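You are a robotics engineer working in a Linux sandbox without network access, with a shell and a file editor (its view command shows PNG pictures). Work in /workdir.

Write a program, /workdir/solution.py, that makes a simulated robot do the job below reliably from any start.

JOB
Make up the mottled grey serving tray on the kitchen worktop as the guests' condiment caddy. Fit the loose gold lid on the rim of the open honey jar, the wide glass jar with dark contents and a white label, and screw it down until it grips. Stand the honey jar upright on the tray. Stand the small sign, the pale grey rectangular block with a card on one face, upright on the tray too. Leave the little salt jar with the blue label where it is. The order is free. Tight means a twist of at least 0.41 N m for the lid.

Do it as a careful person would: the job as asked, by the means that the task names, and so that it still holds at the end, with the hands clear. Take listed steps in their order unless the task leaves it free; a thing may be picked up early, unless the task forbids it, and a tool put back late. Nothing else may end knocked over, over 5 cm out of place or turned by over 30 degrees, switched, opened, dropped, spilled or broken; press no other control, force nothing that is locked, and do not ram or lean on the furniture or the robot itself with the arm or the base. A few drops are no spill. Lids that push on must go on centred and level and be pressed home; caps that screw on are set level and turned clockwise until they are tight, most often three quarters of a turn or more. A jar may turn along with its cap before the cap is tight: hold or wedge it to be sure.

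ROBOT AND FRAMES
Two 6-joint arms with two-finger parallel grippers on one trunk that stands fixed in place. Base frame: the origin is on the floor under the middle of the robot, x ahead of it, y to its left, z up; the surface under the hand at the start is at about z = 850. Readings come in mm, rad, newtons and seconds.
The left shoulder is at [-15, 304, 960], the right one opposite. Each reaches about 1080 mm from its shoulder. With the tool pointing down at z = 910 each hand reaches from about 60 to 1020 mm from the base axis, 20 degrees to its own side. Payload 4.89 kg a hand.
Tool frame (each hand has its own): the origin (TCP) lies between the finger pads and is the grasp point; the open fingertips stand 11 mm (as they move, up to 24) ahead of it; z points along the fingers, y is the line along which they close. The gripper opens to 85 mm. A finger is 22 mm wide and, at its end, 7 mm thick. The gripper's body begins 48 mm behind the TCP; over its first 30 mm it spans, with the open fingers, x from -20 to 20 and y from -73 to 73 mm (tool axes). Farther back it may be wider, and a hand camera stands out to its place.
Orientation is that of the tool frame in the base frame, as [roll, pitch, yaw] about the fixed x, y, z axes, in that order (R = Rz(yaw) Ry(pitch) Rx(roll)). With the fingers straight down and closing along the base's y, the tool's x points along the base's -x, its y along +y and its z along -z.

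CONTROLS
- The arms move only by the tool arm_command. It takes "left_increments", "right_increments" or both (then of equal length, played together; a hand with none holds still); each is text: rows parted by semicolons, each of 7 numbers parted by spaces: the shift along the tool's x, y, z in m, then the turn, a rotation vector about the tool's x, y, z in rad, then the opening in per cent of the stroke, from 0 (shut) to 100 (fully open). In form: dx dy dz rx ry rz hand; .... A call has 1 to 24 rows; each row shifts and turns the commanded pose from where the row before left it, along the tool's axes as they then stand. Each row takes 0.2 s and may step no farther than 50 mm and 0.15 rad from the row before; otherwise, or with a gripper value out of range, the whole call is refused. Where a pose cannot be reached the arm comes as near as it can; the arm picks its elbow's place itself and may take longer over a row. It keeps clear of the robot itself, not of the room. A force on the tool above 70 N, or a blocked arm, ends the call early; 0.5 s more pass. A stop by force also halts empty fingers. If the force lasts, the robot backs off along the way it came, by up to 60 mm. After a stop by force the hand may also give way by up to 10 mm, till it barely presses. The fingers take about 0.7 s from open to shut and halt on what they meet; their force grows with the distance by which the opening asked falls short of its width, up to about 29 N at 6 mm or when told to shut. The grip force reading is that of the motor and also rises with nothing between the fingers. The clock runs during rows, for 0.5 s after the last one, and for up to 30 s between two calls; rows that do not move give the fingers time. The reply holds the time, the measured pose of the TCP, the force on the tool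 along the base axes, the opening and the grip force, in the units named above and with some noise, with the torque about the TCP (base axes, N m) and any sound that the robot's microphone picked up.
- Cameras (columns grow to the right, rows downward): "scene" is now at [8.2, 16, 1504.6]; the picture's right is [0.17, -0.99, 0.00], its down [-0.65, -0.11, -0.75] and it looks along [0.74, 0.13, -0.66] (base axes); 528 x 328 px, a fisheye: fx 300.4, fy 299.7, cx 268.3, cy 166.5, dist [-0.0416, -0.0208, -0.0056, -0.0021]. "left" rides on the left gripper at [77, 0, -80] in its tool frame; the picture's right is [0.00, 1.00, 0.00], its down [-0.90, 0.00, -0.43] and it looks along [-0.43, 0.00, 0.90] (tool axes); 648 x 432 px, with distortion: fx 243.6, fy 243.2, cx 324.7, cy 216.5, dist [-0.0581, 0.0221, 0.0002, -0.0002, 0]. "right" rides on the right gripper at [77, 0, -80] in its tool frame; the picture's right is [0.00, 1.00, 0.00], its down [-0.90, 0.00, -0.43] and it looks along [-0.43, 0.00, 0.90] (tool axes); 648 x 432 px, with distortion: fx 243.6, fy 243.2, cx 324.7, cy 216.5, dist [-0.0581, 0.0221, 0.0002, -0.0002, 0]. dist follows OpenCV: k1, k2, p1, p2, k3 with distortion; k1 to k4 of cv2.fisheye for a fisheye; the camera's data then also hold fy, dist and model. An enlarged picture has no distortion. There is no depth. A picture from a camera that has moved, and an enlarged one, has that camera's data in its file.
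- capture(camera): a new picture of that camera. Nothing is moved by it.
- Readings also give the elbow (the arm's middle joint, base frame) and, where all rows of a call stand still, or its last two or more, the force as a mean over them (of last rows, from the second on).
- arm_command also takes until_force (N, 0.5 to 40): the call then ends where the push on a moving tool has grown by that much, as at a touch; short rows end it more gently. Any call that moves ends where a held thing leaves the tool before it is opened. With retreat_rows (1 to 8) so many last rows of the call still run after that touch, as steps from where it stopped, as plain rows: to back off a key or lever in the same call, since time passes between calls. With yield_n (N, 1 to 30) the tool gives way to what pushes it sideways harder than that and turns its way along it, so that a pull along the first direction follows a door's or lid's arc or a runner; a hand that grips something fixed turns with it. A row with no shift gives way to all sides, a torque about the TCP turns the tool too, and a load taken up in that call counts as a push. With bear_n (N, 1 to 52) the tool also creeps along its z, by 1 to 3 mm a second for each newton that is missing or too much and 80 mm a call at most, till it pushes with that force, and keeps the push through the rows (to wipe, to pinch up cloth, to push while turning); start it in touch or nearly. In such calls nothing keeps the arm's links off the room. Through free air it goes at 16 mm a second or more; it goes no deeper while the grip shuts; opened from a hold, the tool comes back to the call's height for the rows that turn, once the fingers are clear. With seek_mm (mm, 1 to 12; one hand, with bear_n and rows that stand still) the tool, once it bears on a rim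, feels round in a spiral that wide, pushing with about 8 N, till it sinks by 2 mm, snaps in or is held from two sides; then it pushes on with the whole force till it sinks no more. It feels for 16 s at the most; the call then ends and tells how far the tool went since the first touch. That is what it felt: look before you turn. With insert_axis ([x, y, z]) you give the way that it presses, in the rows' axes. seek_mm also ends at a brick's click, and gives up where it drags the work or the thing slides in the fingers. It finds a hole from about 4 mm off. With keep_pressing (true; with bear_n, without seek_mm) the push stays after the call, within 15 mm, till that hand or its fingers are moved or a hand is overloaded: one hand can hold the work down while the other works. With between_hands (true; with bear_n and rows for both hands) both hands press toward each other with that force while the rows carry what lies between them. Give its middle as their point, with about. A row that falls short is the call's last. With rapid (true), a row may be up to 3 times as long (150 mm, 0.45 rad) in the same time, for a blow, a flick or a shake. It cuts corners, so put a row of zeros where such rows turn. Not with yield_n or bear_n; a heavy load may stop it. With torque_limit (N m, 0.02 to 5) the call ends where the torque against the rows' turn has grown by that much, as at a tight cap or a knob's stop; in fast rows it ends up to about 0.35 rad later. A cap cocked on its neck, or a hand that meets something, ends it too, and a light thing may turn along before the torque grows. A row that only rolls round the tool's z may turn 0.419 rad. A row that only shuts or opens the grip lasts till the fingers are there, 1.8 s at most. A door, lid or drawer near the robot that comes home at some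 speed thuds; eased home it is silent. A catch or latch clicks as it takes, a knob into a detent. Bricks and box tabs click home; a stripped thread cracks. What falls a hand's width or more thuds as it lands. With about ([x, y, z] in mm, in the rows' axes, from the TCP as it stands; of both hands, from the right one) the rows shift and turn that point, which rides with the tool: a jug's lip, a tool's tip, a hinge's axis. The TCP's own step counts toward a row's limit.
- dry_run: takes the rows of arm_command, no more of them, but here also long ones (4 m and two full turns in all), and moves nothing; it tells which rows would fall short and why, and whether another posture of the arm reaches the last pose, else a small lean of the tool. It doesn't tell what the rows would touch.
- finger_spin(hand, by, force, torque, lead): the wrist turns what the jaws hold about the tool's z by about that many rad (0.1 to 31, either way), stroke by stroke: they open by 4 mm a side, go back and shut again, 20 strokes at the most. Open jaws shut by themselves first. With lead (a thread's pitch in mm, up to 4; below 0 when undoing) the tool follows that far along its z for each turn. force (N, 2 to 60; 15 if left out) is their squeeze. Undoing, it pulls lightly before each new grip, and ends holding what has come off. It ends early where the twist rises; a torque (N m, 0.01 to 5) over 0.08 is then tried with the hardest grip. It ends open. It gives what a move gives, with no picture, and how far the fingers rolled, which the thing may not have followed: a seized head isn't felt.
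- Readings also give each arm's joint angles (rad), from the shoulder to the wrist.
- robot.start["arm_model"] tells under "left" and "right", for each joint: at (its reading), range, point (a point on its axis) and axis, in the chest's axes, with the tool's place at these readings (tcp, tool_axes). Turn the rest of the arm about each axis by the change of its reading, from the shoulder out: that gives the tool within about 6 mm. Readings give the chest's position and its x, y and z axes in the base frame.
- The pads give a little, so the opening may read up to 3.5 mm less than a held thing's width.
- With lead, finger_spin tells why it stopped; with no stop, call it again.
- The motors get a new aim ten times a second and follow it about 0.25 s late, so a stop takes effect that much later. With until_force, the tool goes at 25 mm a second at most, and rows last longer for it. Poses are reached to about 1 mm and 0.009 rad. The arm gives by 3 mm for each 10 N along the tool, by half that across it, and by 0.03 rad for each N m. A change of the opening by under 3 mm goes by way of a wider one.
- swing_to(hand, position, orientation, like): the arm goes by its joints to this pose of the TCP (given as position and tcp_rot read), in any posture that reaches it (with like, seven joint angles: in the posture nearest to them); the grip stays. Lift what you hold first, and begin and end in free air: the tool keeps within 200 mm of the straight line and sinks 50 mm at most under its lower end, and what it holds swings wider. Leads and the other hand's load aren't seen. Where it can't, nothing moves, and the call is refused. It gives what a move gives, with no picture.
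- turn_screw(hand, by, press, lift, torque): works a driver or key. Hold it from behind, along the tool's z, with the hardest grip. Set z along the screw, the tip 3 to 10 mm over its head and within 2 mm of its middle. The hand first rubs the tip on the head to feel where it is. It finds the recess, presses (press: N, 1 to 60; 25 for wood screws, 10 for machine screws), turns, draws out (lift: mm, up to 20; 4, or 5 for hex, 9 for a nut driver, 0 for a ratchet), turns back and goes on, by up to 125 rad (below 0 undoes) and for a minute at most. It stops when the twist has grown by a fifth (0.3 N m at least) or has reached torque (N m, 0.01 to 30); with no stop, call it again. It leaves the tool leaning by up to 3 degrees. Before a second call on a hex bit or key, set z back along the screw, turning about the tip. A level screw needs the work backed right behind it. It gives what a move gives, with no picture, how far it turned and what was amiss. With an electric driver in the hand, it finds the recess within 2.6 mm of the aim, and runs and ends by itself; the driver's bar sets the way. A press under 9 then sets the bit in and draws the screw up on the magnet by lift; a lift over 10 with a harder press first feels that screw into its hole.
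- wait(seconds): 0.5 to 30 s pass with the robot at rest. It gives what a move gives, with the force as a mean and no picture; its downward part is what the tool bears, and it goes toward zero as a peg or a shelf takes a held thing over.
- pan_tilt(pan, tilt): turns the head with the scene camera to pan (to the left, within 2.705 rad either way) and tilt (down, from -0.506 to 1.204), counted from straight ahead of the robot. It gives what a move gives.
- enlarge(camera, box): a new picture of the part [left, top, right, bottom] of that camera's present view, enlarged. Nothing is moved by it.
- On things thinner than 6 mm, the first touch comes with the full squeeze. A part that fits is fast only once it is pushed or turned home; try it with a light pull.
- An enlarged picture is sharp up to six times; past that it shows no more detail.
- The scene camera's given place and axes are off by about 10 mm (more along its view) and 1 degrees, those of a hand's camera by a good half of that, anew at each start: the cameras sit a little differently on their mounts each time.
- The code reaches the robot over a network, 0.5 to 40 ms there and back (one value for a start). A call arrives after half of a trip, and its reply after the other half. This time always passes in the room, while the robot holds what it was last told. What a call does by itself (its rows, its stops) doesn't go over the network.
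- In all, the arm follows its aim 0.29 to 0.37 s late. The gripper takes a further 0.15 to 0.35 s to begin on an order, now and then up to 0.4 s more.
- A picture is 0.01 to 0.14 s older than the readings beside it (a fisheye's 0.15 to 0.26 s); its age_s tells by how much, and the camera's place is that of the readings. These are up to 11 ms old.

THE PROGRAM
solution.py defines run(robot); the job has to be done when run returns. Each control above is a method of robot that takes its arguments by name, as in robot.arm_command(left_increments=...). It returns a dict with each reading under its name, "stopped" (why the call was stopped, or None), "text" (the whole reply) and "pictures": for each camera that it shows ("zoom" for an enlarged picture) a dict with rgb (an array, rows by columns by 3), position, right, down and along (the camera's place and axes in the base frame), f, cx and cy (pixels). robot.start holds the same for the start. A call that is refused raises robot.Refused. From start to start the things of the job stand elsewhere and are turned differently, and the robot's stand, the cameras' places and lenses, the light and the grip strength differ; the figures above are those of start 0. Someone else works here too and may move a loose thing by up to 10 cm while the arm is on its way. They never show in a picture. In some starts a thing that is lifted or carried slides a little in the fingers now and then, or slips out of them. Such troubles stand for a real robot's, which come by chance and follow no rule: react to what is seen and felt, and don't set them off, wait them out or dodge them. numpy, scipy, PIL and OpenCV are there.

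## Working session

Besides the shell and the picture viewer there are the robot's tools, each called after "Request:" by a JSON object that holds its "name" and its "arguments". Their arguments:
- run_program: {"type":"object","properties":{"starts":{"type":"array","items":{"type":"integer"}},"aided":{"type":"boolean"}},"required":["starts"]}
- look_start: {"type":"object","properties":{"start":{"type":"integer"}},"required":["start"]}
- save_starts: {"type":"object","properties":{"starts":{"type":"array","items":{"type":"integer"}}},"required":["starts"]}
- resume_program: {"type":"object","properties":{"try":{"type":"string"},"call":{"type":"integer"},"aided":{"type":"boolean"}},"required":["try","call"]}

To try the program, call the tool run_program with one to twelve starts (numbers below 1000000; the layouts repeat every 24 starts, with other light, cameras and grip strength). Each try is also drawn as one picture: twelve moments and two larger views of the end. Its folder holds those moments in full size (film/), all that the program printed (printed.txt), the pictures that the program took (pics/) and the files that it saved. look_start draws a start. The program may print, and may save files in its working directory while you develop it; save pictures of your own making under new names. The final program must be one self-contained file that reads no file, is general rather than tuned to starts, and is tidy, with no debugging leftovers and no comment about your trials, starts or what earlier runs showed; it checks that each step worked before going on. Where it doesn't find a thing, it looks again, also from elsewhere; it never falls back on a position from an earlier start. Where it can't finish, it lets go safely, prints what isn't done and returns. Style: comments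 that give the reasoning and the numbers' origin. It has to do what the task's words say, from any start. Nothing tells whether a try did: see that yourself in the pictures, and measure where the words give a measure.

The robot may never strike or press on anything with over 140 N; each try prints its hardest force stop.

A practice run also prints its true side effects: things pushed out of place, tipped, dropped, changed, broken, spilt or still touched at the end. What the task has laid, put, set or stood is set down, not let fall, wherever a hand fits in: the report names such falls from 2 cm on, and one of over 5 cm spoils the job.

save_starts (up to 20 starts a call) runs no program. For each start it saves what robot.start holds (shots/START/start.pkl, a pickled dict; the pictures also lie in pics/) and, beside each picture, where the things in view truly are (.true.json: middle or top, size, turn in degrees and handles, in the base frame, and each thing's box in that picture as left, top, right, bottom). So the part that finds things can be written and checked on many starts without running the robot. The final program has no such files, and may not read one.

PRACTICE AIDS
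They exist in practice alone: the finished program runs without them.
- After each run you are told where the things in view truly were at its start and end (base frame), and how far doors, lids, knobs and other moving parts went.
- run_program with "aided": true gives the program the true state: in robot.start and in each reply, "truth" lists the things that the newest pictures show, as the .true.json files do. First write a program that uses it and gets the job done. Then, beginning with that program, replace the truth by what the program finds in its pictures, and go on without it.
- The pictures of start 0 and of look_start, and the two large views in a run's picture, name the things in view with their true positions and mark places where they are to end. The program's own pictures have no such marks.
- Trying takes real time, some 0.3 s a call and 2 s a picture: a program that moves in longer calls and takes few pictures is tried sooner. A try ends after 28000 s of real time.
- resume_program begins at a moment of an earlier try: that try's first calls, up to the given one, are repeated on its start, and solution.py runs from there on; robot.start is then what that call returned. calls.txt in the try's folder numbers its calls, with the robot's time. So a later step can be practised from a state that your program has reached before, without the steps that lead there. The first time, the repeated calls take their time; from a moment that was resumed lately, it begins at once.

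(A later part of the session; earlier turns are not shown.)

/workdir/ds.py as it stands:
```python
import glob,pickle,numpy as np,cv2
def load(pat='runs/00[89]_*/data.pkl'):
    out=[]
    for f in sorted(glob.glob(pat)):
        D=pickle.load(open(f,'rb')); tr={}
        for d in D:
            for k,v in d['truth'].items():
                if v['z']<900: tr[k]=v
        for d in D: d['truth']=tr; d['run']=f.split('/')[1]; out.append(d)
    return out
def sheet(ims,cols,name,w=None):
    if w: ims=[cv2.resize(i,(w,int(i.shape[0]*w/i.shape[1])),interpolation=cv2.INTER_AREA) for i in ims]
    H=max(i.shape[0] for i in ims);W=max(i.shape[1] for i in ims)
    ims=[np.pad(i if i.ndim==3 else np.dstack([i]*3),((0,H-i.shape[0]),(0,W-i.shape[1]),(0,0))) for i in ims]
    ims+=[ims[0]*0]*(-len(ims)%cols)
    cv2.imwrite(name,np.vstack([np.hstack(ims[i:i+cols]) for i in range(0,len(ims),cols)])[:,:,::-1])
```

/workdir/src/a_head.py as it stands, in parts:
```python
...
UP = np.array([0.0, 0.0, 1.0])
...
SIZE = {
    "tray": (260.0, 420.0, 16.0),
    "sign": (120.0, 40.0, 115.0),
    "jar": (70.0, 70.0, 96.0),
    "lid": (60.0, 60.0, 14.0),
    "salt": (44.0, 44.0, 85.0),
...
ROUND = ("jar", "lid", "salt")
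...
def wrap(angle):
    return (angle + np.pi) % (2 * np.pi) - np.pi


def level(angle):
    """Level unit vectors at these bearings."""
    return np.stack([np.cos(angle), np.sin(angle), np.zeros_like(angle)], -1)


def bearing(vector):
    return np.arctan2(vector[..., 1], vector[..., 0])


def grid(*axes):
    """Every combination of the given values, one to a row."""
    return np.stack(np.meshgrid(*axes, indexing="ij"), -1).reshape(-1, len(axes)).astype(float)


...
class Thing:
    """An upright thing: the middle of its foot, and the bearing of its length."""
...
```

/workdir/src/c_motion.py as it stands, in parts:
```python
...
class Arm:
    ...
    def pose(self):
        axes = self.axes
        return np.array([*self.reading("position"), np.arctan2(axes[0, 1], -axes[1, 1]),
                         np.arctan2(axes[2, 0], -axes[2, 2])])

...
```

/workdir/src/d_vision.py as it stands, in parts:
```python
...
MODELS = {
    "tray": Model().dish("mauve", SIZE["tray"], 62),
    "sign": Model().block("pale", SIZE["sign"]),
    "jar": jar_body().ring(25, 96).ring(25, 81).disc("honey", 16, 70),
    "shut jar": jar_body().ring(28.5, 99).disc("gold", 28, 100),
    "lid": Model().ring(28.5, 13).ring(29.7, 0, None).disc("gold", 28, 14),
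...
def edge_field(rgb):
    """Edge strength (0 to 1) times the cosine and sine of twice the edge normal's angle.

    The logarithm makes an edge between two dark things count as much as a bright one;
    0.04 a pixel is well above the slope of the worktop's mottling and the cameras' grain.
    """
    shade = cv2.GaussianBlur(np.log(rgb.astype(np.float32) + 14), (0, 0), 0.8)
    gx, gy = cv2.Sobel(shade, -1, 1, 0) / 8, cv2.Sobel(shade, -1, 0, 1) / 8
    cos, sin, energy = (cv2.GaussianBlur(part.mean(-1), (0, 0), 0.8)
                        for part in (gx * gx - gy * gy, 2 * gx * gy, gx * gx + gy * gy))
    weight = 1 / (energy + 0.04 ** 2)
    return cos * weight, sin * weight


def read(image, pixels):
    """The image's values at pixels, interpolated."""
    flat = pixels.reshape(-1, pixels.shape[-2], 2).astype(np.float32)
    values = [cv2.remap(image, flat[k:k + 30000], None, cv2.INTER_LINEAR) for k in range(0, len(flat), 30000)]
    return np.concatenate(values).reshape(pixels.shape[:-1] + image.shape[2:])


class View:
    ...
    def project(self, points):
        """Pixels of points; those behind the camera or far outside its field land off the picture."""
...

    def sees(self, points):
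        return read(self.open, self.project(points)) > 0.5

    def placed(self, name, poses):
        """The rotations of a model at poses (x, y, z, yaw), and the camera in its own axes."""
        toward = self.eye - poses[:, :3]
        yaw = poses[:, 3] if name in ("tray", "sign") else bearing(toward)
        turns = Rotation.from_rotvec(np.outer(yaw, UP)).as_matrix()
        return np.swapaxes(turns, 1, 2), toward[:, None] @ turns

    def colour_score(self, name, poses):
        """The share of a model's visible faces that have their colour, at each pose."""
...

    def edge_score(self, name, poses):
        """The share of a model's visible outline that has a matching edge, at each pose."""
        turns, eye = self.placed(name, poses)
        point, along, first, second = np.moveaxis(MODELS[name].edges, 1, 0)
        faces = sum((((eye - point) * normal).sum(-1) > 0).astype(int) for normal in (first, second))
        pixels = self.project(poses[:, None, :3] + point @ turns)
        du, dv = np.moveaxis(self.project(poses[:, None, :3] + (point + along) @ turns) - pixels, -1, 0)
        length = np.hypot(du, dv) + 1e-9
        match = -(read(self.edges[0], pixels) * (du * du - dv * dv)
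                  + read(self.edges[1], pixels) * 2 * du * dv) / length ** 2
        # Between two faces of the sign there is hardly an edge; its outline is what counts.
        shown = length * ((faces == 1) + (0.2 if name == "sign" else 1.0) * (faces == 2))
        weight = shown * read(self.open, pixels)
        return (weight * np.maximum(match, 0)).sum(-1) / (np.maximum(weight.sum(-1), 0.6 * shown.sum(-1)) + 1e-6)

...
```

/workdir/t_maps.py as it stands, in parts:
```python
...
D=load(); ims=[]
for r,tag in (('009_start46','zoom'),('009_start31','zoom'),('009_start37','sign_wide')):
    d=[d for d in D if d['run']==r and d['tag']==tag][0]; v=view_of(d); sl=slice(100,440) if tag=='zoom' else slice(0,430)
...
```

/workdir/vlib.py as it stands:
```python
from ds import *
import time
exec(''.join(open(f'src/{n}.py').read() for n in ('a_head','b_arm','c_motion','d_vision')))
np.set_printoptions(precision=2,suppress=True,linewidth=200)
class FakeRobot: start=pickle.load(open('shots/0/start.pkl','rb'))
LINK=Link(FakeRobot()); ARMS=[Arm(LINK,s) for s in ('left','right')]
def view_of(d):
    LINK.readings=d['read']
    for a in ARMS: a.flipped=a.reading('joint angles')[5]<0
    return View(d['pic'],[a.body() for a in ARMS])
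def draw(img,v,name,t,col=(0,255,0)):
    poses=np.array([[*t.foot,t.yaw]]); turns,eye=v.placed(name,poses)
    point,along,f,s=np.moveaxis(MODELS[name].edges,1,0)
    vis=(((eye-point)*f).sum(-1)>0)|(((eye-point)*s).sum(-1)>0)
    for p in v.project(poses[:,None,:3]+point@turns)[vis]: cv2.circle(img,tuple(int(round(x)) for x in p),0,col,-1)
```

View /tmp/s.png

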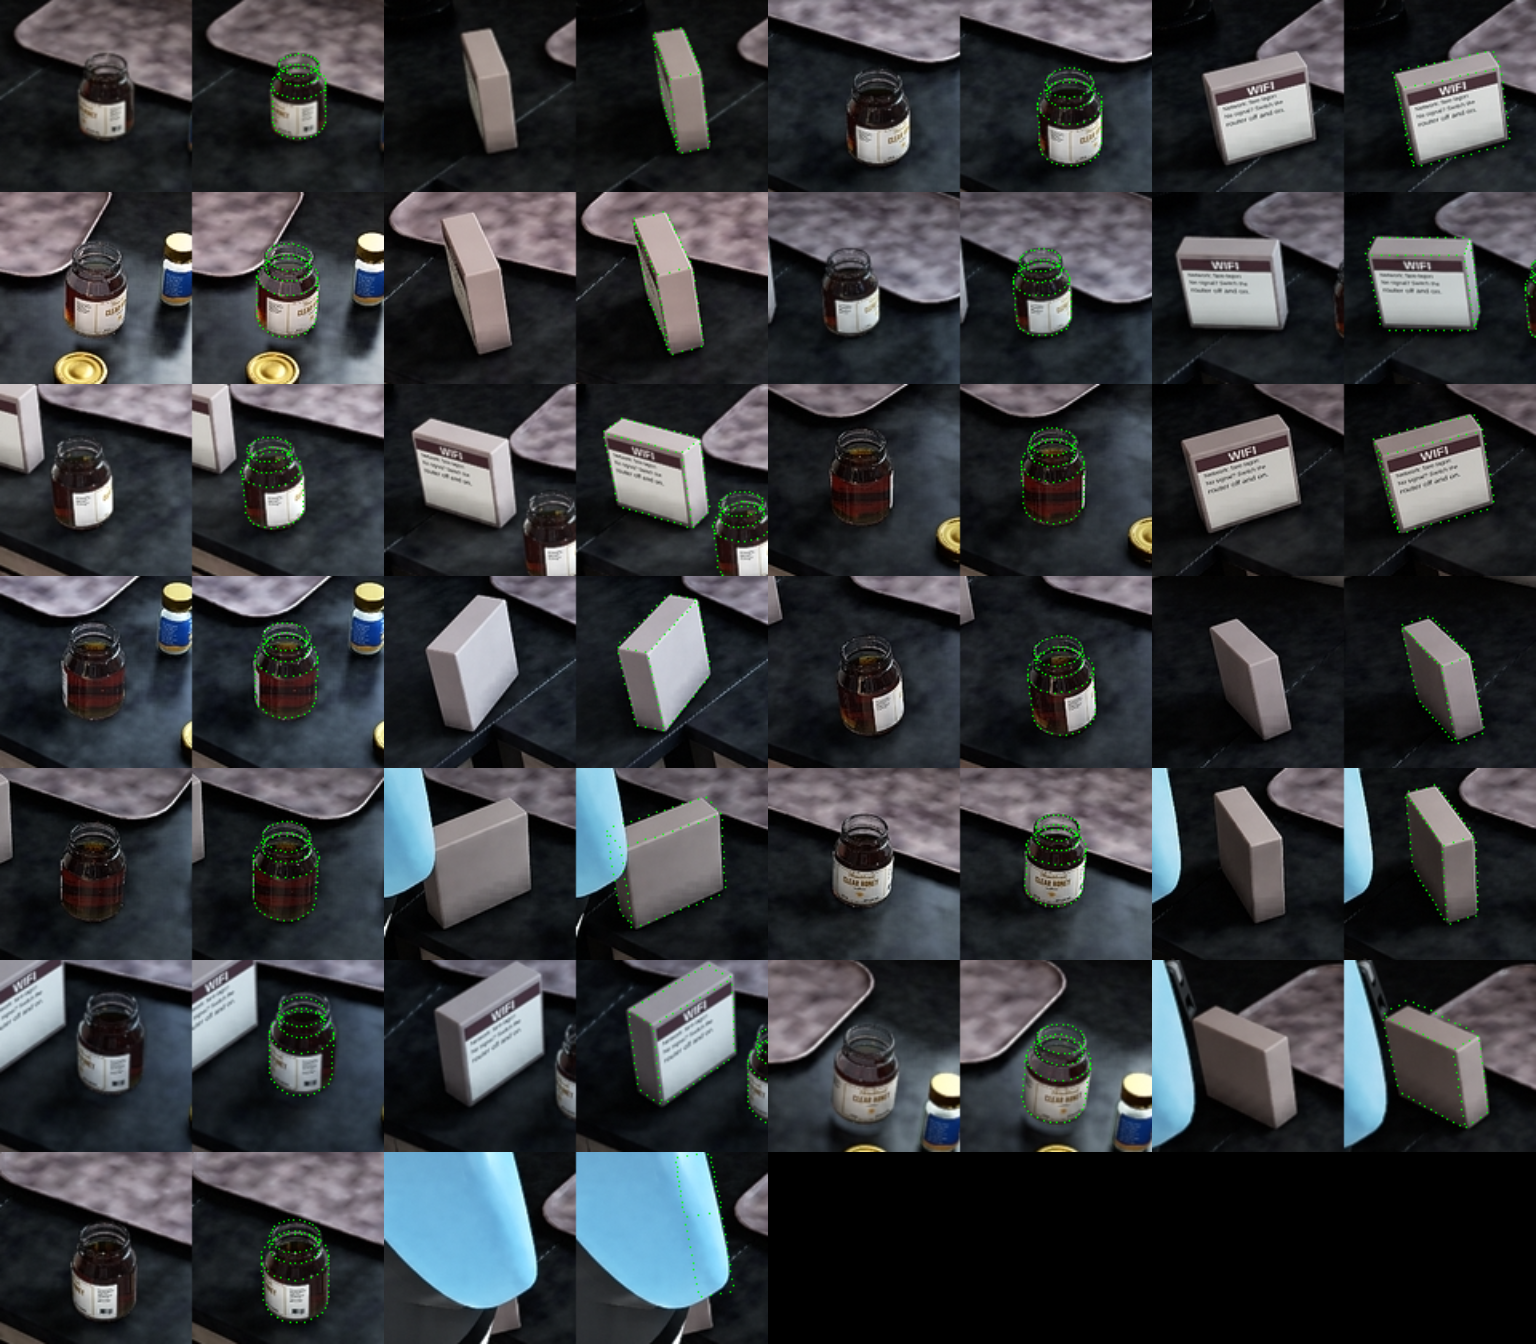

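```bash
cd /workdir && python3 - <<'EOF'
s=open('src/d_vision.py').read()
i=s.index("    def edge_score(")
s=s[:i]+'''    def edge_score(self, name, poses, edges):
        """The share of a model's visible outline that has a matching edge, at each pose."""
        turns, eye = self.placed(name, poses)
        point, along, first, second = np.moveaxis(MODELS[name].edges, 1, 0)
        faces = sum((((eye - point) * normal).sum(-1) > 0).astype(int) for normal in (first, second))
        pixels = self.project(poses[:, None, :3] + point @ turns)
        du, dv = np.moveaxis(self.project(poses[:, None, :3] + (point + along) @ turns) - pixels, -1, 0)
        length = np.hypot(du, dv) + 1e-9
        cos, sin = np.moveaxis(read(edges, pixels), -1, 0)
        match = -(cos * (du * du - dv * dv) + sin * 2 * du * dv) / length ** 2
        # Between two faces of the sign there is hardly an edge; its outline is what counts.
        shown = length * ((faces == 1) + (0.2 if name == "sign" else 1.0) * (faces == 2))
        weight = shown * read(self.open, pixels)
        return (weight * np.maximum(match, 0)).sum(-1) / (np.maximum(weight.sum(-1), 0.6 * shown.sum(-1)) + 1e-6)

    def find(self, name, guess, reach, turn=np.pi / 2, allowed=None):
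        """The best match within reach (mm) and turn (rad) of a guess, and its score from 0 to 1.

        The search goes from coarse to fine, with the edges blurred to match each grid.
        """
        half = max(SIZE[guess.kind][:2]) / 2
        step, turn = min(half / 3.5, reach / 2), 0.0 if guess.kind in ROUND else turn
        shifts, turns = (np.arange(-np.ceil(count), np.ceil(count) + 1) for count in (reach / step, turn * half / step))
        poses = [*guess.foot, guess.yaw] + grid(shifts, shifts, [0], turns / half) * step
        poses = poses[self.sees(poses[:, None, :3] + UP * SIZE[guess.kind][2] / 2, 0.0)[:, 0]]
        if allowed:
            poses = poses[allowed(poses[:, :3])]
        while len(poses):
            colour = self.colour_score(name, poses)
            poses, colour = poses[colour > 0.2], colour[colour > 0.2]
            if not len(poses):
                break
            pixel = np.linalg.norm(poses[:, :3] - self.eye, axis=1).mean() / self.picture["f"]
            last = step < 0.7 * pixel
            edges = self.edges if last else cv2.GaussianBlur(self.edges, (0, 0), 0.5 * step / pixel)
            score = self.edge_score(name, poses, edges) * colour
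            best = poses[np.argsort(-score)[:30]]
            if last:
                return Thing(guess.kind, *best[0]), float(score.max())
            step /= 2
            near = grid([-1, 0, 1], [-1, 0, 1], [0], [-1 / half, 0, 1 / half] if turn else [0]) * step
            poses = np.unique((best[:, None] + near).reshape(-1, 4).round(4), axis=0)
        return guess, 0.0

    def centre(self, guess, height):
        """The middle of a round thing that is seen from straight above, to a fraction of a mm.

        All its rings are then concentric, so they add up best about the true middle.
        """
        shade = cv2.GaussianBlur(np.log(self.rgb.astype(np.float32) + 14), (0, 0), 0.6)
        rings = level(np.linspace(0, 2 * np.pi, 60, endpoint=False))[:, None] * np.arange(16, 33, 0.5)[:, None]
        best = np.array([guess.x, guess.y, height])
        for step in (0.8, 0.15):
            middles = best + grid(np.arange(-6, 7), np.arange(-6, 7), [0]) * step
            slopes = np.tanh(np.diff(read(shade, self.project(middles[:, None, None] + rings)), axis=2) / 0.1)
            best = middles[(slopes.mean(1) ** 2).sum((1, 2)).argmax()]
        return replace(guess, x=best[0], y=best[1])
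'''
s=s.replace("    return cos * weight, sin * weight\n","    return np.dstack([cos * weight, sin * weight])\n")
s=s.replace('''    def sees(self, points):
        return read(self.open, self.project(points)) > 0.5
''','''    def sees(self, points, least=0.5):
        return read(self.open + 0.01, self.project(points)) > least
''')
open('src/d_vision.py','w').write(s)
EOF
cat > t_find.py <<'EOF'
from vlib import *
import sys
D=load()
tags=sys.argv[1].split(','); R=float(sys.argv[2])
for d in D:
    if d['tag'] not in tags: continue
    t0=time.time(); v=view_of(d); line=f"{d['run'][4:]:8s} {d['tag']:9s}"
    for k in ('tray','sign','jar','lid','salt'):
        if k not in d['truth']: continue
        t=Thing(**d['truth'][k])
        mid=(t.foot+UP*SIZE[k][2]/2)[None,None]
        vis=v.sees(mid).all()
        g=replace(t,x=t.x+13,y=t.y-7,yaw=t.yaw+.1)
        a,s=v.find(k,g,R)
        b,sb=v.find(k,g,R,allowed=lambda p:np.linalg.norm(p-t.foot,axis=1)>(70 if k!='tray' else 150))
        if np.hypot(b.x-t.x,b.y-t.y)<45: sb=-1
        e=f"{a.x-t.x:4.0f},{a.y-t.y:4.0f}"+(f",{np.degrees(wrap(2*(a.yaw-t.yaw))/2):3.0f}" if k not in ROUND else '')
        line+=f" |{k if vis else k.upper()} {s:.2f}/{sb:.2f} {e}"
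    print(line,f"{time.time()-t0:.1f}s",flush=True)
EOF
python3 t_find.py zoom 450
```

```text
start3   zoom      |tray 0.79/0.32    2, -15,  1 |sign 0.72/0.30    7, -11, -0 |jar 0.28/0.28  400,-341 |lid 0.80/0.35    1, -12 |salt 0.52/0.17    8, -14 9.4s
start24  zoom      |tray 0.81/0.42  -50,  -7,  1 |sign 0.62/0.41  -41, -12, -5 |jar 0.43/0.27  -32,  -7 |lid 0.76/0.46  -29,  -6 |salt 0.64/0.20  -29,  -7 6.7s
start25  zoom      |tray 0.86/0.32    9,   0, -1 |sign 0.72/0.40    8,   4, -0 |jar 0.27/0.27  286,-466 |lid 0.80/0.19    0,   3 |salt 0.45/0.18    5,  -3 9.9s
start26  zoom      |tray 0.90/0.35    8,  20, -1 |sign 0.70/0.35    4,  20,  1 |jar 0.30/0.30  449,-337 |lid 0.78/0.47    2,  20 |salt 0.63/0.20    8,  19 13.0s
start28  zoom      |tray 0.95/0.41    6,  16, -1 |sign 0.72/0.43   14,  19, -0 |jar 0.42/0.27    8,  18 |lid 0.74/0.55    3,  19 |salt 0.44/0.16    5,  17 10.5s
start29  zoom      |tray 0.90/0.29    5,  10,  2 |sign 0.69/0.33    6,   5, -2 |jar 0.56/0.28   14,   2 |lid 0.79/0.38   13,  -1 |salt 0.69/0.20   18,  -2 7.6s
start31  zoom      |tray 0.95/0.41   19,   1,  0 |sign 0.81/0.35   16,   6,  1 |jar 0.53/0.25   10,   2 |lid 0.73/0.47    9,   0 |salt 0.69/0.17   15,  -1 9.0s
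start32  zoom      |tray 0.88/0.35  -20,   1,  1 |sign 0.62/0.42  -26,   0, -1 |jar 0.50/0.27  -17,   0 |lid 0.80/0.06  -15,   0 |salt 0.37/0.19  -10,  -2 8.9s
start37  zoom      |tray 0.91/0.44   -8,  -1, -1 |sign 0.62/0.49   -5,   0, -6 |jar 0.51/0.16   -7,   0 |lid 0.80/0.41   -7,   0 |salt 0.71/0.21   -5,   2 10.9s
start40  zoom      |tray 0.87/0.38    8,   8, -2 |sign 0.64/0.53   12,   9, -0 |jar 0.44/0.18   10,   8 |lid 0.79/0.16    9,   7 |salt 0.40/0.19   15,   8 9.4s
start45  zoom      |tray 0.54/0.37   64,  23,  4 |sign 0.54/0.50   34,   7, -0 |jar 0.43/0.20   26,  -2 |lid 0.84/0.46   33,  -8 |salt 0.61/0.19   42, -11 9.5s
start46  zoom      |tray 0.87/0.46  -31, -16, -1 |sign 0.56/0.36  -24, -12, -2 |jar 0.26/0.24  -21,  -7 |lid 0.85/0.22  -21,  -9 |salt 0.44/0.21  -18,  -7 7.2s
start47  zoom      |tray 0.73/0.38  -37, -30, -1 |SIGN 0.44/0.44  208,-311, 43 |jar 0.51/0.16  -23, -21 |lid 0.80/0.15  -27, -14 |salt 0.34/0.22  -35, -14 7.1s
```

```bash
cd /workdir && cat > t_fp.py <<'EOF'
from vlib import *
import sys
D=load()
tags=sys.argv[1].split(','); R=float(sys.argv[2]); ims=[]
for d in D[:int(sys.argv[3])]:
    if d['tag'] not in tags: continue
    v=view_of(d); img=v.rgb.copy()
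    for k,c in (('sign',(0,255,0)),('jar',(255,0,0)),('lid',(0,255,255))):
        if k not in d['truth']: continue
        t=Thing(**d['truth'][k])
        b,sb=v.find(k,t,R,allowed=lambda p:np.linalg.norm(p-t.foot,axis=1)>(80 if k!='tray' else 150))
        draw(img,v,k,b,c); u=v.project(b.foot).astype(int); cv2.putText(img,f'{sb:.2f}',tuple(int(x) for x in u),0,0.5,c,1)
    ims.append(img)
sheet(ims,3,'/tmp/s.png')
EOF
python3 t_fp.py zoom 450 115
```

```text
(no output)
```

View /tmp/s.png

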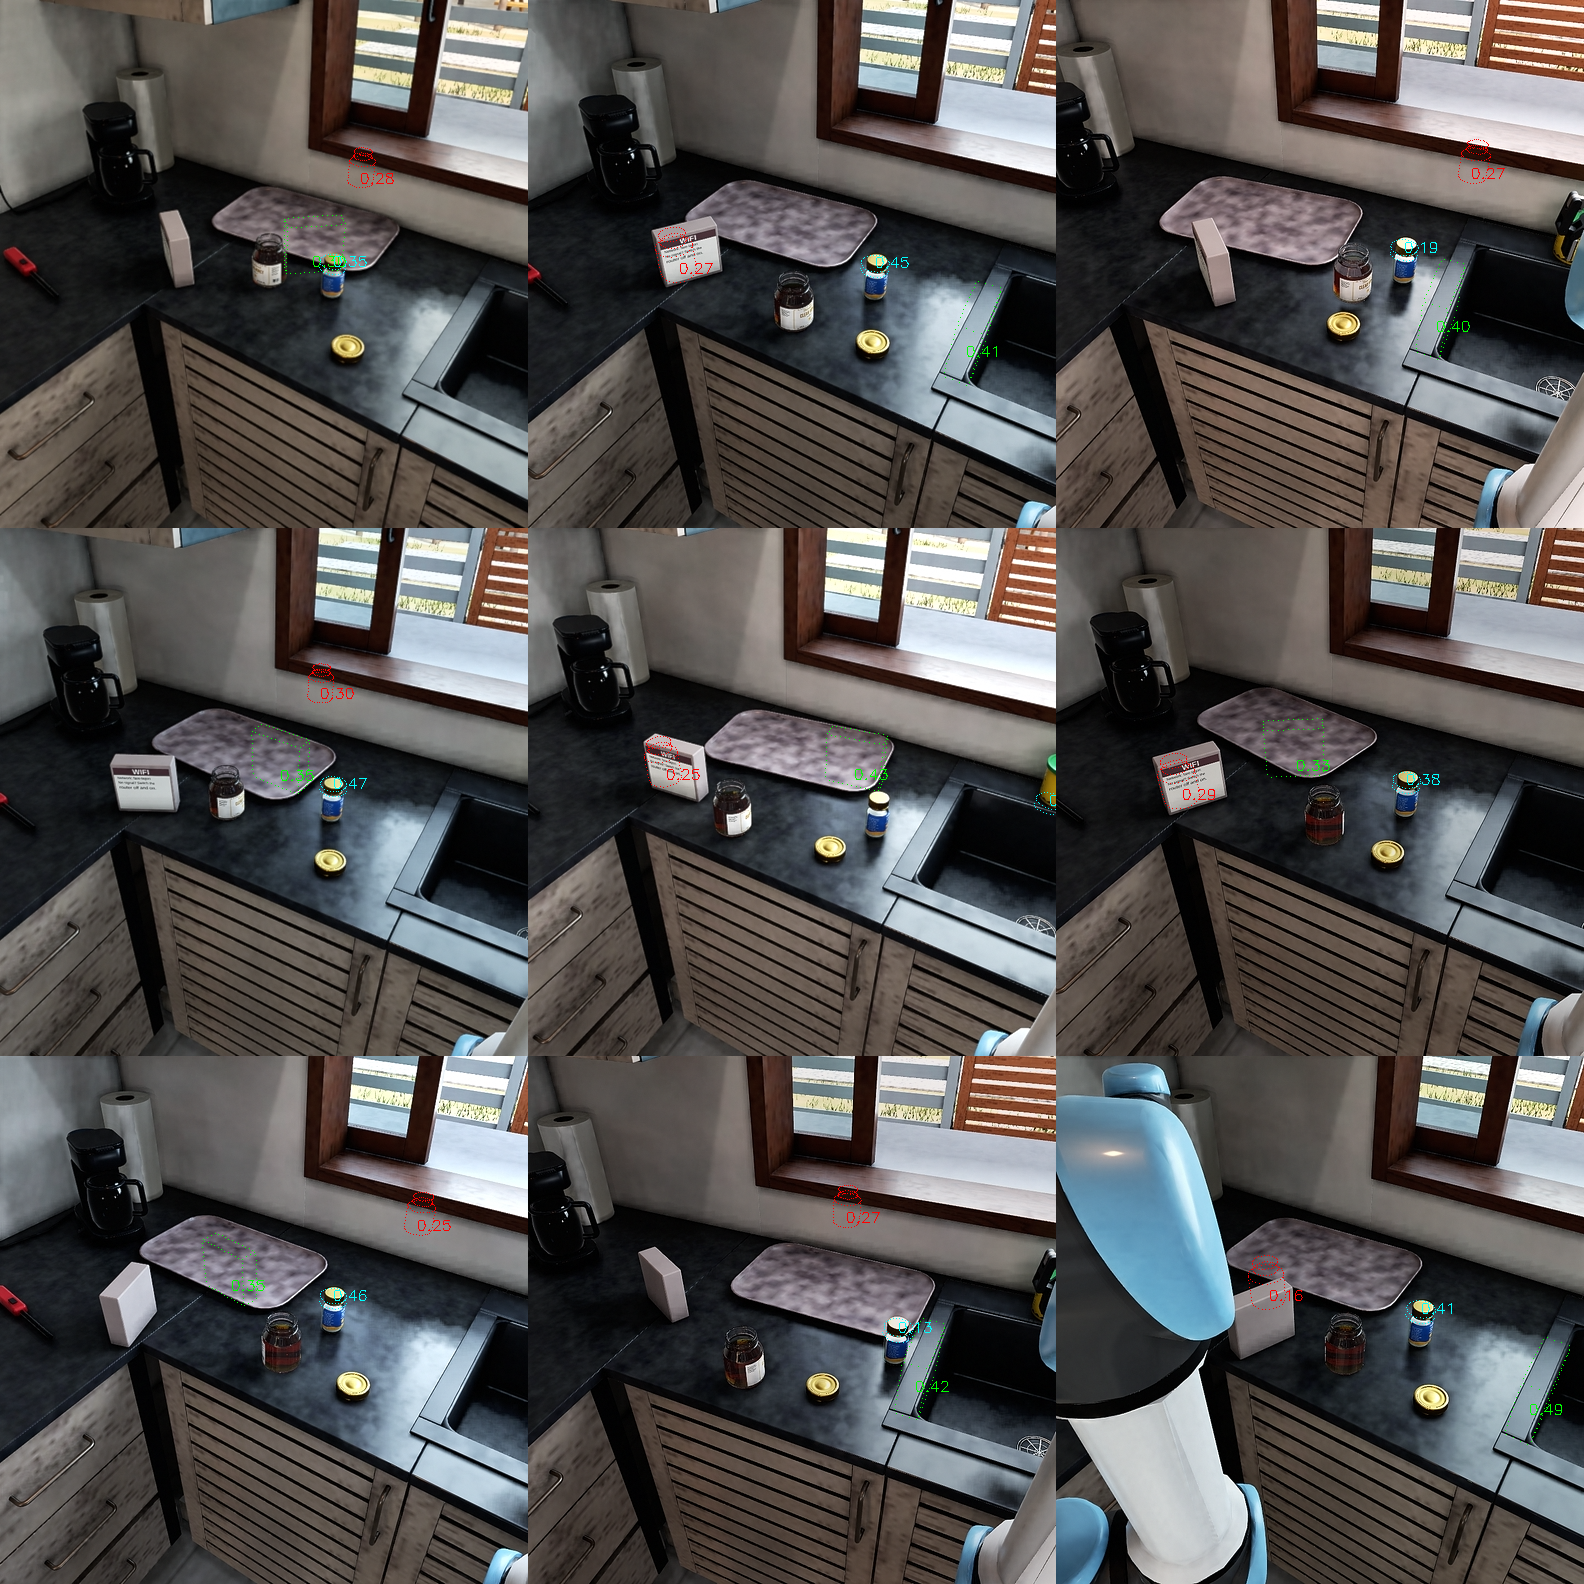

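```bash
cd /workdir && cat > t_rings.py <<'EOF'
from vlib import *
D=load()
for tags in (['zoom'],['jar_wide','lid_wide','sign_wide','rest']):
    acc=[]
    for d in D:
        if d['tag'] not in tags: continue
        v=view_of(d); t=Thing(**d['truth']['jar'])
        if not v.sees((t.foot+UP*np.array([[0],[50],[96]]))[None]).all(): continue
        a,s=v.find('jar',t,45 if d['tag']=='zoom' else 12)
        b=bearing(v.eye-a.foot); out=np.zeros((2,26,6))
        for j,r in enumerate((23,25,27,30,33,35)):
          for i,z in enumerate(range(0,104,4)):
            for h,off in enumerate((0,np.pi)):
                ang=b+off+np.linspace(-1.1,1.1,15); P=a.foot+r*level(ang)+z*UP
                px=v.project(P[None]); du,dv=np.moveaxis(v.project((P+level(ang+np.pi/2))[None])-px,-1,0)
                c,s_=np.moveaxis(read(v.edges,px),-1,0)
                out[h,i,j]=np.maximum(-(c*(du*du-dv*dv)+s_*2*du*dv)/(du*du+dv*dv),0).mean()
        acc.append(out)
    m=np.mean(acc,0); print(tags,len(acc))
    for i in range(25,-1,-1): print(i*4,'near',m[0,i],'far',m[1,i])
EOF
python3 t_rings.py
```

```text
['zoom'] 13
100 near [0.33 0.37 0.42 0.4  0.32 0.28] far [0.67 0.62 0.57 0.46 0.39 0.35]
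96 near [0.4  0.42 0.39 0.33 0.32 0.32] far [0.69 0.69 0.68 0.61 0.49 0.44]
92 near [0.39 0.36 0.36 0.4  0.36 0.32] far [0.6  0.63 0.65 0.66 0.6  0.54]
88 near [0.38 0.42 0.46 0.42 0.35 0.31] far [0.58 0.53 0.51 0.56 0.59 0.57]
84 near [0.47 0.47 0.44 0.39 0.28 0.19] far [0.68 0.59 0.5  0.44 0.47 0.49]
80 near [0.45 0.41 0.36 0.27 0.13 0.06] far [0.69 0.66 0.59 0.48 0.41 0.39]
76 near [0.32 0.26 0.21 0.1  0.02 0.05] far [0.63 0.61 0.59 0.56 0.48 0.42]
72 near [0.18 0.12 0.06 0.02 0.08 0.15] far [0.61 0.57 0.54 0.52 0.52 0.5 ]
68 near [0.05 0.02 0.03 0.11 0.26 0.36] far [0.51 0.53 0.52 0.48 0.48 0.49]
64 near [0.04 0.08 0.18 0.35 0.5  0.58] far [0.34 0.4  0.44 0.45 0.45 0.47]
60 near [0.21 0.32 0.43 0.59 0.67 0.65] far [0.28 0.29 0.31 0.36 0.42 0.46]
56 near [0.46 0.54 0.64 0.68 0.63 0.58] far [0.28 0.28 0.28 0.28 0.33 0.39]
52 near [0.62 0.66 0.65 0.61 0.54 0.43] far [0.27 0.28 0.3  0.3  0.3  0.32]
48 near [0.63 0.6  0.57 0.48 0.29 0.2 ] far [0.28 0.27 0.29 0.32 0.32 0.3 ]
44 near [0.55 0.5  0.38 0.22 0.2  0.2 ] far [0.29 0.29 0.29 0.31 0.31 0.31]
40 near [0.36 0.25 0.18 0.19 0.21 0.2 ] far [0.25 0.26 0.27 0.28 0.29 0.29]
36 near [0.18 0.17 0.19 0.2  0.21 0.21] far [0.17 0.19 0.21 0.22 0.24 0.26]
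32 near [0.18 0.19 0.19 0.2  0.21 0.21] far [0.09 0.13 0.15 0.16 0.18 0.2 ]
28 near [0.18 0.19 0.19 0.2  0.19 0.18] far [0.07 0.07 0.09 0.13 0.14 0.14]
24 near [0.19 0.19 0.18 0.16 0.18 0.22] far [0.11 0.1  0.09 0.09 0.11 0.12]
20 near [0.17 0.15 0.14 0.16 0.24 0.31] far [0.21 0.16 0.13 0.11 0.1  0.1 ]
16 near [0.14 0.14 0.16 0.24 0.39 0.49] far [0.3  0.26 0.22 0.16 0.12 0.11]
12 near [0.17 0.2  0.27 0.42 0.58 0.67] far [0.32 0.31 0.29 0.24 0.19 0.15]
8 near [0.27 0.35 0.45 0.6  0.74 0.8 ] far [0.26 0.27 0.29 0.28 0.25 0.22]
4 near [0.45 0.54 0.62 0.75 0.82 0.8 ] far [0.22 0.22 0.23 0.25 0.26 0.26]
0 near [0.61 0.68 0.76 0.81 0.77 0.7 ] far [0.17 0.2  0.2  0.21 0.22 0.23]
['jar_wide', 'lid_wide', 'sign_wide', 'rest'] 29
100 near [0.51 0.56 0.52 0.46 0.33 0.24] far [0.57 0.55 0.51 0.24 0.15 0.15]
96 near [0.63 0.58 0.5  0.44 0.34 0.24] far [0.58 0.59 0.54 0.42 0.2  0.17]
92 near [0.6  0.56 0.48 0.46 0.37 0.24] far [0.57 0.52 0.52 0.52 0.28 0.23]
88 near [0.58 0.58 0.49 0.46 0.37 0.26] far [0.65 0.51 0.49 0.5  0.34 0.27]
84 near [0.6  0.6  0.53 0.44 0.33 0.26] far [0.77 0.64 0.54 0.46 0.37 0.27]
80 near [0.66 0.64 0.5  0.33 0.31 0.31] far [0.78 0.73 0.61 0.5  0.44 0.28]
76 near [0.61 0.54 0.4  0.3  0.35 0.39] far [0.72 0.75 0.66 0.56 0.5  0.35]
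72 near [0.51 0.46 0.35 0.31 0.43 0.49] far [0.64 0.73 0.68 0.6  0.55 0.45]
68 near [0.43 0.42 0.36 0.36 0.54 0.61] far [0.51 0.64 0.67 0.61 0.54 0.52]
64 near [0.42 0.44 0.4  0.5  0.61 0.61] far [0.41 0.54 0.59 0.59 0.57 0.55]
60 near [0.42 0.49 0.5  0.55 0.61 0.59] far [0.35 0.45 0.51 0.52 0.55 0.56]
56 near [0.44 0.53 0.56 0.57 0.6  0.56] far [0.31 0.41 0.46 0.46 0.48 0.53]
52 near [0.47 0.57 0.6  0.57 0.56 0.47] far [0.29 0.38 0.45 0.44 0.41 0.44]
48 near [0.48 0.56 0.59 0.56 0.5  0.43] far [0.25 0.35 0.43 0.44 0.4  0.4 ]
44 near [0.45 0.55 0.6  0.56 0.47 0.42] far [0.24 0.33 0.4  0.42 0.4  0.38]
40 near [0.46 0.57 0.6  0.55 0.41 0.39] far [0.21 0.3  0.39 0.42 0.38 0.36]
36 near [0.47 0.56 0.59 0.5  0.39 0.43] far [0.18 0.25 0.37 0.42 0.39 0.36]
32 near [0.45 0.53 0.55 0.48 0.41 0.43] far [0.18 0.22 0.33 0.43 0.39 0.36]
28 near [0.42 0.49 0.53 0.47 0.41 0.44] far [0.17 0.21 0.29 0.43 0.4  0.36]
24 near [0.39 0.47 0.51 0.46 0.43 0.47] far [0.16 0.2  0.25 0.4  0.42 0.38]
20 near [0.37 0.45 0.5  0.46 0.46 0.53] far [0.15 0.19 0.23 0.36 0.43 0.39]
16 near [0.35 0.44 0.5  0.46 0.53 0.6 ] far [0.13 0.18 0.22 0.33 0.42 0.41]
12 near [0.36 0.43 0.48 0.49 0.59 0.64] far [0.12 0.15 0.2  0.3  0.4  0.41]
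8 near [0.35 0.42 0.49 0.55 0.67 0.68] far [0.11 0.13 0.18 0.27 0.38 0.4 ]
4 near [0.36 0.43 0.51 0.61 0.71 0.67] far [0.13 0.13 0.16 0.24 0.35 0.4 ]
0 near [0.39 0.45 0.54 0.67 0.71 0.63] far [0.12 0.15 0.17 0.22 0.32 0.37]
```

```bash
cd /workdir && python3 t_find.py jar_wide,lid_wide,sign_wide 120
```

```text
start3   jar_wide  |tray 0.94/0.55   -3,   6,  1 |sign 0.73/0.32   -4,   7, -0 |jar 0.66/0.11   -6,   4 |LID 0.00/-1.00   13,  -7 |salt 0.16/-1.00   -5,  13 1.4s
start3   lid_wide  |TRAY 0.00/-1.00   13,  -7,  6 |SIGN 0.00/-1.00   13,  -7,  6 |JAR 0.00/-1.00   13,  -7 |lid 0.96/0.17    6,   3 |SALT 0.00/-1.00   13,  -7 0.1s
start3   sign_wide |tray 0.78/0.37    5,   0, -1 |sign 0.82/0.30    6,  -6, -0 |jar 0.33/0.18    4,   4 |LID 0.00/-1.00   13,  -7 |SALT 0.00/-1.00   13,  -7 1.3s
start24  jar_wide  |tray 0.70/0.35    1, -11, -0 |sign 0.70/0.32    3,   2,  1 |jar 0.79/0.08   -7,  -6 |lid 0.91/0.21  -12, -11 |salt 0.39/0.39 -118,  76 1.2s
start24  lid_wide  |TRAY 0.00/-1.00   13,  -7,  6 |SIGN 0.00/-1.00   13,  -7,  6 |JAR 0.05/0.05  -98, -91 |lid 0.93/0.13   -5,   6 |salt 0.83/0.05    4,   2 0.3s
start24  sign_wide |tray 0.62/0.23    3,   2,  2 |sign 0.70/0.37   -5,   7,  0 |jar 0.48/0.21  -16,   3 |lid 0.84/0.15  -21,  -6 |salt 0.17/0.17  -89, 105 1.3s
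start25  jar_wide  |tray 0.92/0.28    3,   5, -1 |sign 0.44/0.44  140, -63,-51 |jar 0.74/0.08   -1,   5 |lid 0.96/-1.00   -5,   5 |salt 0.15/-1.00   -4,  10 1.3s
start25  lid_wide  |TRAY 0.00/-1.00   13,  -7,  6 |SIGN 0.00/-1.00   13,  -7,  6 |jar 0.69/0.18    6,   0 |lid 0.93/0.14    4,   3 |salt 0.34/-1.00    6,  -5 0.3s
start25  sign_wide |tray 0.36/0.34    3,  -0,  1 |sign 0.71/0.34    3,   3,  0 |jar 0.50/0.20    1,  -1 |lid 0.91/0.02   -4,  -1 |salt 0.22/-1.00   -2,  -5 1.2s
start26  jar_wide  |tray 0.89/0.44   -0,   2,  0 |sign 0.74/0.35   -0,   1, -2 |jar 0.66/0.09   -1,   4 |lid 0.87/0.17   -1,   6 |salt 0.28/0.28  -92, 105 1.2s
start26  lid_wide  |TRAY 0.00/-1.00   13,  -7,  6 |SIGN 0.00/-1.00   13,  -7,  6 |JAR 0.00/-1.00   13,  -7 |lid 0.96/0.14    3,  -1 |salt 0.81/0.09    2,  -2 0.2s
start26  sign_wide |tray 0.76/0.36   -1,  -0, -0 |sign 0.78/0.30    3,  -1, -1 |jar 0.53/0.09    5,   0 |lid 0.90/0.43    2,   6 |salt 0.28/0.19    7,  20 1.3s
start28  jar_wide  |tray 0.78/0.56   -6,   2, -0 |sign 0.71/0.37   -1,   2, -0 |jar 0.67/0.11    1,   2 |lid 0.89/-1.00    7,   0 |salt 0.28/-1.00    6,   5 1.2s
start28  lid_wide  |TRAY 0.04/0.04 -135,-153, 82 |SIGN 0.00/-1.00   13,  -7,  6 |JAR 0.04/0.04 -116,-128 |lid 0.97/0.12    2,  -4 |salt 0.83/0.83  -30, 100 0.6s
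start28  sign_wide |tray 0.59/0.24    2,   3,  0 |sign 0.77/0.44   -0,  -4,  1 |jar 0.50/0.10    2,  -4 |lid 0.88/-1.00    9,  -1 |salt 0.00/-1.00   13,  -7 1.1s
start29  jar_wide  |TRAY 0.98/0.29   -3,   0, -0 |sign 0.36/0.36  133,-143,-62 |jar 0.63/0.07    2,   0 |lid 0.95/0.12    0,   1 |salt 0.43/0.43  -83, 100 1.1s
start29  lid_wide  |TRAY 0.00/-1.00   13,  -7,  6 |SIGN 0.00/-1.00   13,  -7,  6 |JAR 0.04/0.04  -95, -32 |lid 0.96/0.24    1,  -3 |salt 0.78/0.78 -106,  72 0.3s
start29  sign_wide |tray 0.96/0.33   -3,  -1,  0 |sign 0.71/0.25   -4,  -1,  0 |JAR 0.08/0.08  127, -39 |LID 0.00/-1.00   13,  -7 |SALT 0.00/-1.00   13,  -7 1.2s
start31  jar_wide  |TRAY 0.92/0.28   -2,  -3, -0 |SIGN 0.31/0.31  146,-143,-29 |jar 0.61/0.07   -3,   2 |lid 0.94/0.08   -3,   2 |salt 0.20/0.04   -5,   0 1.0s
start31  lid_wide  |TRAY 0.00/-1.00   13,  -7,  6 |SIGN 0.00/-1.00   13,  -7,  6 |JAR 0.04/0.04 -101, -40 |lid 0.97/0.12   -1,   2 |SALT 0.10/-1.00   -8,   2 0.3s
start31  sign_wide |tray 0.83/0.31   -5,  16,  0 |sign 0.70/0.39   -8,   5,  1 |JAR 0.06/0.06  140,  80 |LID 0.00/-1.00   13,  -7 |SALT 0.00/-1.00   13,  -7 1.1s
start32  jar_wide  |tray 0.80/0.51    1,  -4,  1 |sign 0.75/0.38    0,  -9, -0 |jar 0.62/0.09    5,  -7 |lid 0.93/-1.00    8,  -9 |salt 0.22/-1.00    6,  -2 1.2s
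start32  lid_wide  |TRAY 0.21/0.17  -28,-110,-89 |SIGN 0.00/-1.00   13,  -7,  6 |JAR 0.05/0.05  -81,-110 |lid 0.92/-1.00  -10,  -6 |salt 0.20/-1.00  -11,  10 0.6s
start32  sign_wide |tray 0.43/0.10  -10,  10, -0 |sign 0.69/0.30  -13,   1,  1 |jar 0.48/0.11   -4,   2 |LID 0.63/-1.00    1,   6 |SALT 0.00/-1.00   13,  -7 1.2s
start37  jar_wide  |tray 0.88/0.54    3,   1, -1 |sign 0.71/0.23    2,  -3,  0 |jar 0.62/0.06    2,  -1 |LID 0.61/0.07    4,  -1 |salt 0.17/0.16   -8,   6 1.4s
start37  lid_wide  |TRAY 0.00/-1.00   13,  -7,  6 |SIGN 0.00/-1.00   13,  -7,  6 |JAR 0.08/0.08  117, -87 |lid 0.93/0.05   -2,  -1 |salt 0.77/0.16   -4,  -1 0.3s
start37  sign_wide |tray 0.52/0.15   -4,   1,  2 |sign 0.75/0.43   -3,  -1,  0 |jar 0.38/0.09   -4,   3 |lid 0.89/0.05   -2,  -1 |salt 0.17/-1.00  -11,  14 1.4s
start40  jar_wide  |tray 0.67/0.38    6,   4, -0 |sign 0.72/0.26   -1,   3,  0 |jar 0.73/0.06    2,   2 |LID 0.02/0.02   15, 111 |salt 0.38/-1.00    5,  -4 1.3s
start40  lid_wide  |TRAY 0.05/0.04    9,-165, -1 |SIGN 0.00/-1.00   13,  -7,  6 |JAR 0.10/0.10  136,-114 |lid 0.94/0.09    2,  -3 |salt 0.26/-1.00    9,  -2 0.7s
start40  sign_wide |tray 0.59/0.36    7,   1,  1 |sign 0.75/0.19    1,  -3,  1 |jar 0.52/0.10    4,  -6 |LID 0.00/-1.00   13,  -7 |salt 0.23/-1.00    6, -13 1.3s
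start45  jar_wide  |tray 0.89/0.48    3,   3, -1 |sign 0.76/0.31    1,   0,  0 |jar 0.69/0.08    2,   4 |LID 0.35/0.10    5,   4 |salt 0.40/0.20    2,   0 1.3s
start45  lid_wide  |TRAY 0.04/0.03  -49,-186, 71 |SIGN 0.04/0.04  150,-143, 83 |JAR 0.07/0.07  -31,-121 |lid 0.97/0.15    1,  -1 |salt 0.24/0.07   -9,   2 1.3s
start45  sign_wide |tray 0.53/0.20   -1,  -2, -0 |sign 0.77/0.37    1,  -1,  1 |jar 0.57/0.15    0,  -0 |lid 0.92/0.14    0,  -3 |salt 0.37/0.23    1,  -3 1.5s
start46  jar_wide  |TRAY 0.89/0.22   -1,  -9, -0 |sign 0.63/0.54    2,  -7, -0 |jar 0.62/0.07   -2,  -1 |LID 0.65/0.65   70, -79 |salt 0.47/0.19   -2,   2 1.3s
start46  lid_wide  |TRAY 0.00/-1.00   13,  -7,  6 |SIGN 0.00/-1.00   13,  -7,  6 |jar 0.59/0.08   -2,  -1 |lid 0.97/0.16   -1,   0 |salt 0.82/0.82  -85,  51 0.5s
start46  sign_wide |tray 0.45/0.29   -6,  -2, -0 |sign 0.76/0.39   -0,   1, -0 |jar 0.41/0.15   -7,   9 |lid 0.90/0.21   -5,   9 |salt 0.13/-1.00   -7,  12 1.3s
start47  jar_wide  |tray 0.78/0.49    1,  -3, -0 |sign 0.74/0.27   -3,   3, -1 |jar 0.72/0.08   -4,   0 |lid 0.88/-1.00   -6,  -4 |salt 0.10/-1.00   -2, -10 1.5s
start47  lid_wide  |TRAY 0.05/0.04   40,-175, 73 |SIGN 0.00/-1.00   13,  -7,  6 |JAR 0.00/-1.00   13,  -7 |lid 0.95/0.10    0,   4 |salt 0.38/-1.00    5,   0 0.7s
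start47  sign_wide |TRAY 0.43/0.25    4,   0,  0 |sign 0.75/0.30    1,   4, -0 |jar 0.39/0.12   -3,   3 |lid 0.89/-1.00   -3,  -4 |SALT 0.00/-1.00   13,  -7 1.3s
```

```bash
cd /workdir && cat > t_show.py <<'EOF'
from vlib import *
import sys
D=load()
tags=sys.argv[1].split(','); k=sys.argv[2]; ims=[]
for d in D:
    if d['tag'] not in tags or k not in d['truth']: continue
    v=view_of(d); img=v.rgb.copy()
    t=Thing(**d['truth'][k])
    if not v.sees((t.foot+50*UP)[None,None],0).all(): continue
    a,s=v.find(k,t,14.,0.1)
    P=np.array([[*a.foot,a.yaw]])
    draw(img,v,k,a)
    u=v.project(t.foot+50*UP).astype(int); h=int(sys.argv[3])
    crop=np.hstack([np.pad(p,((h,h),(h,h),(0,0)))[u[1]:u[1]+2*h,u[0]:u[0]+2*h] for p in (v.rgb,img)])
    crop=cv2.resize(crop,(320,160)); cv2.putText(crop,f"{d['run'][9:]} {s:.2f} c{v.colour_score(k,P)[0]:.2f} e{v.edge_score(k,P,v.edges)[0]:.2f}",(2,12),0,0.45,(255,255,0),1)
    ims.append(crop)
sheet(ims,5,'/tmp/s.png')
EOF
python3 t_show.py jar_wide,lid_wide,sign_wide salt 50
```

```text
(no output)
```

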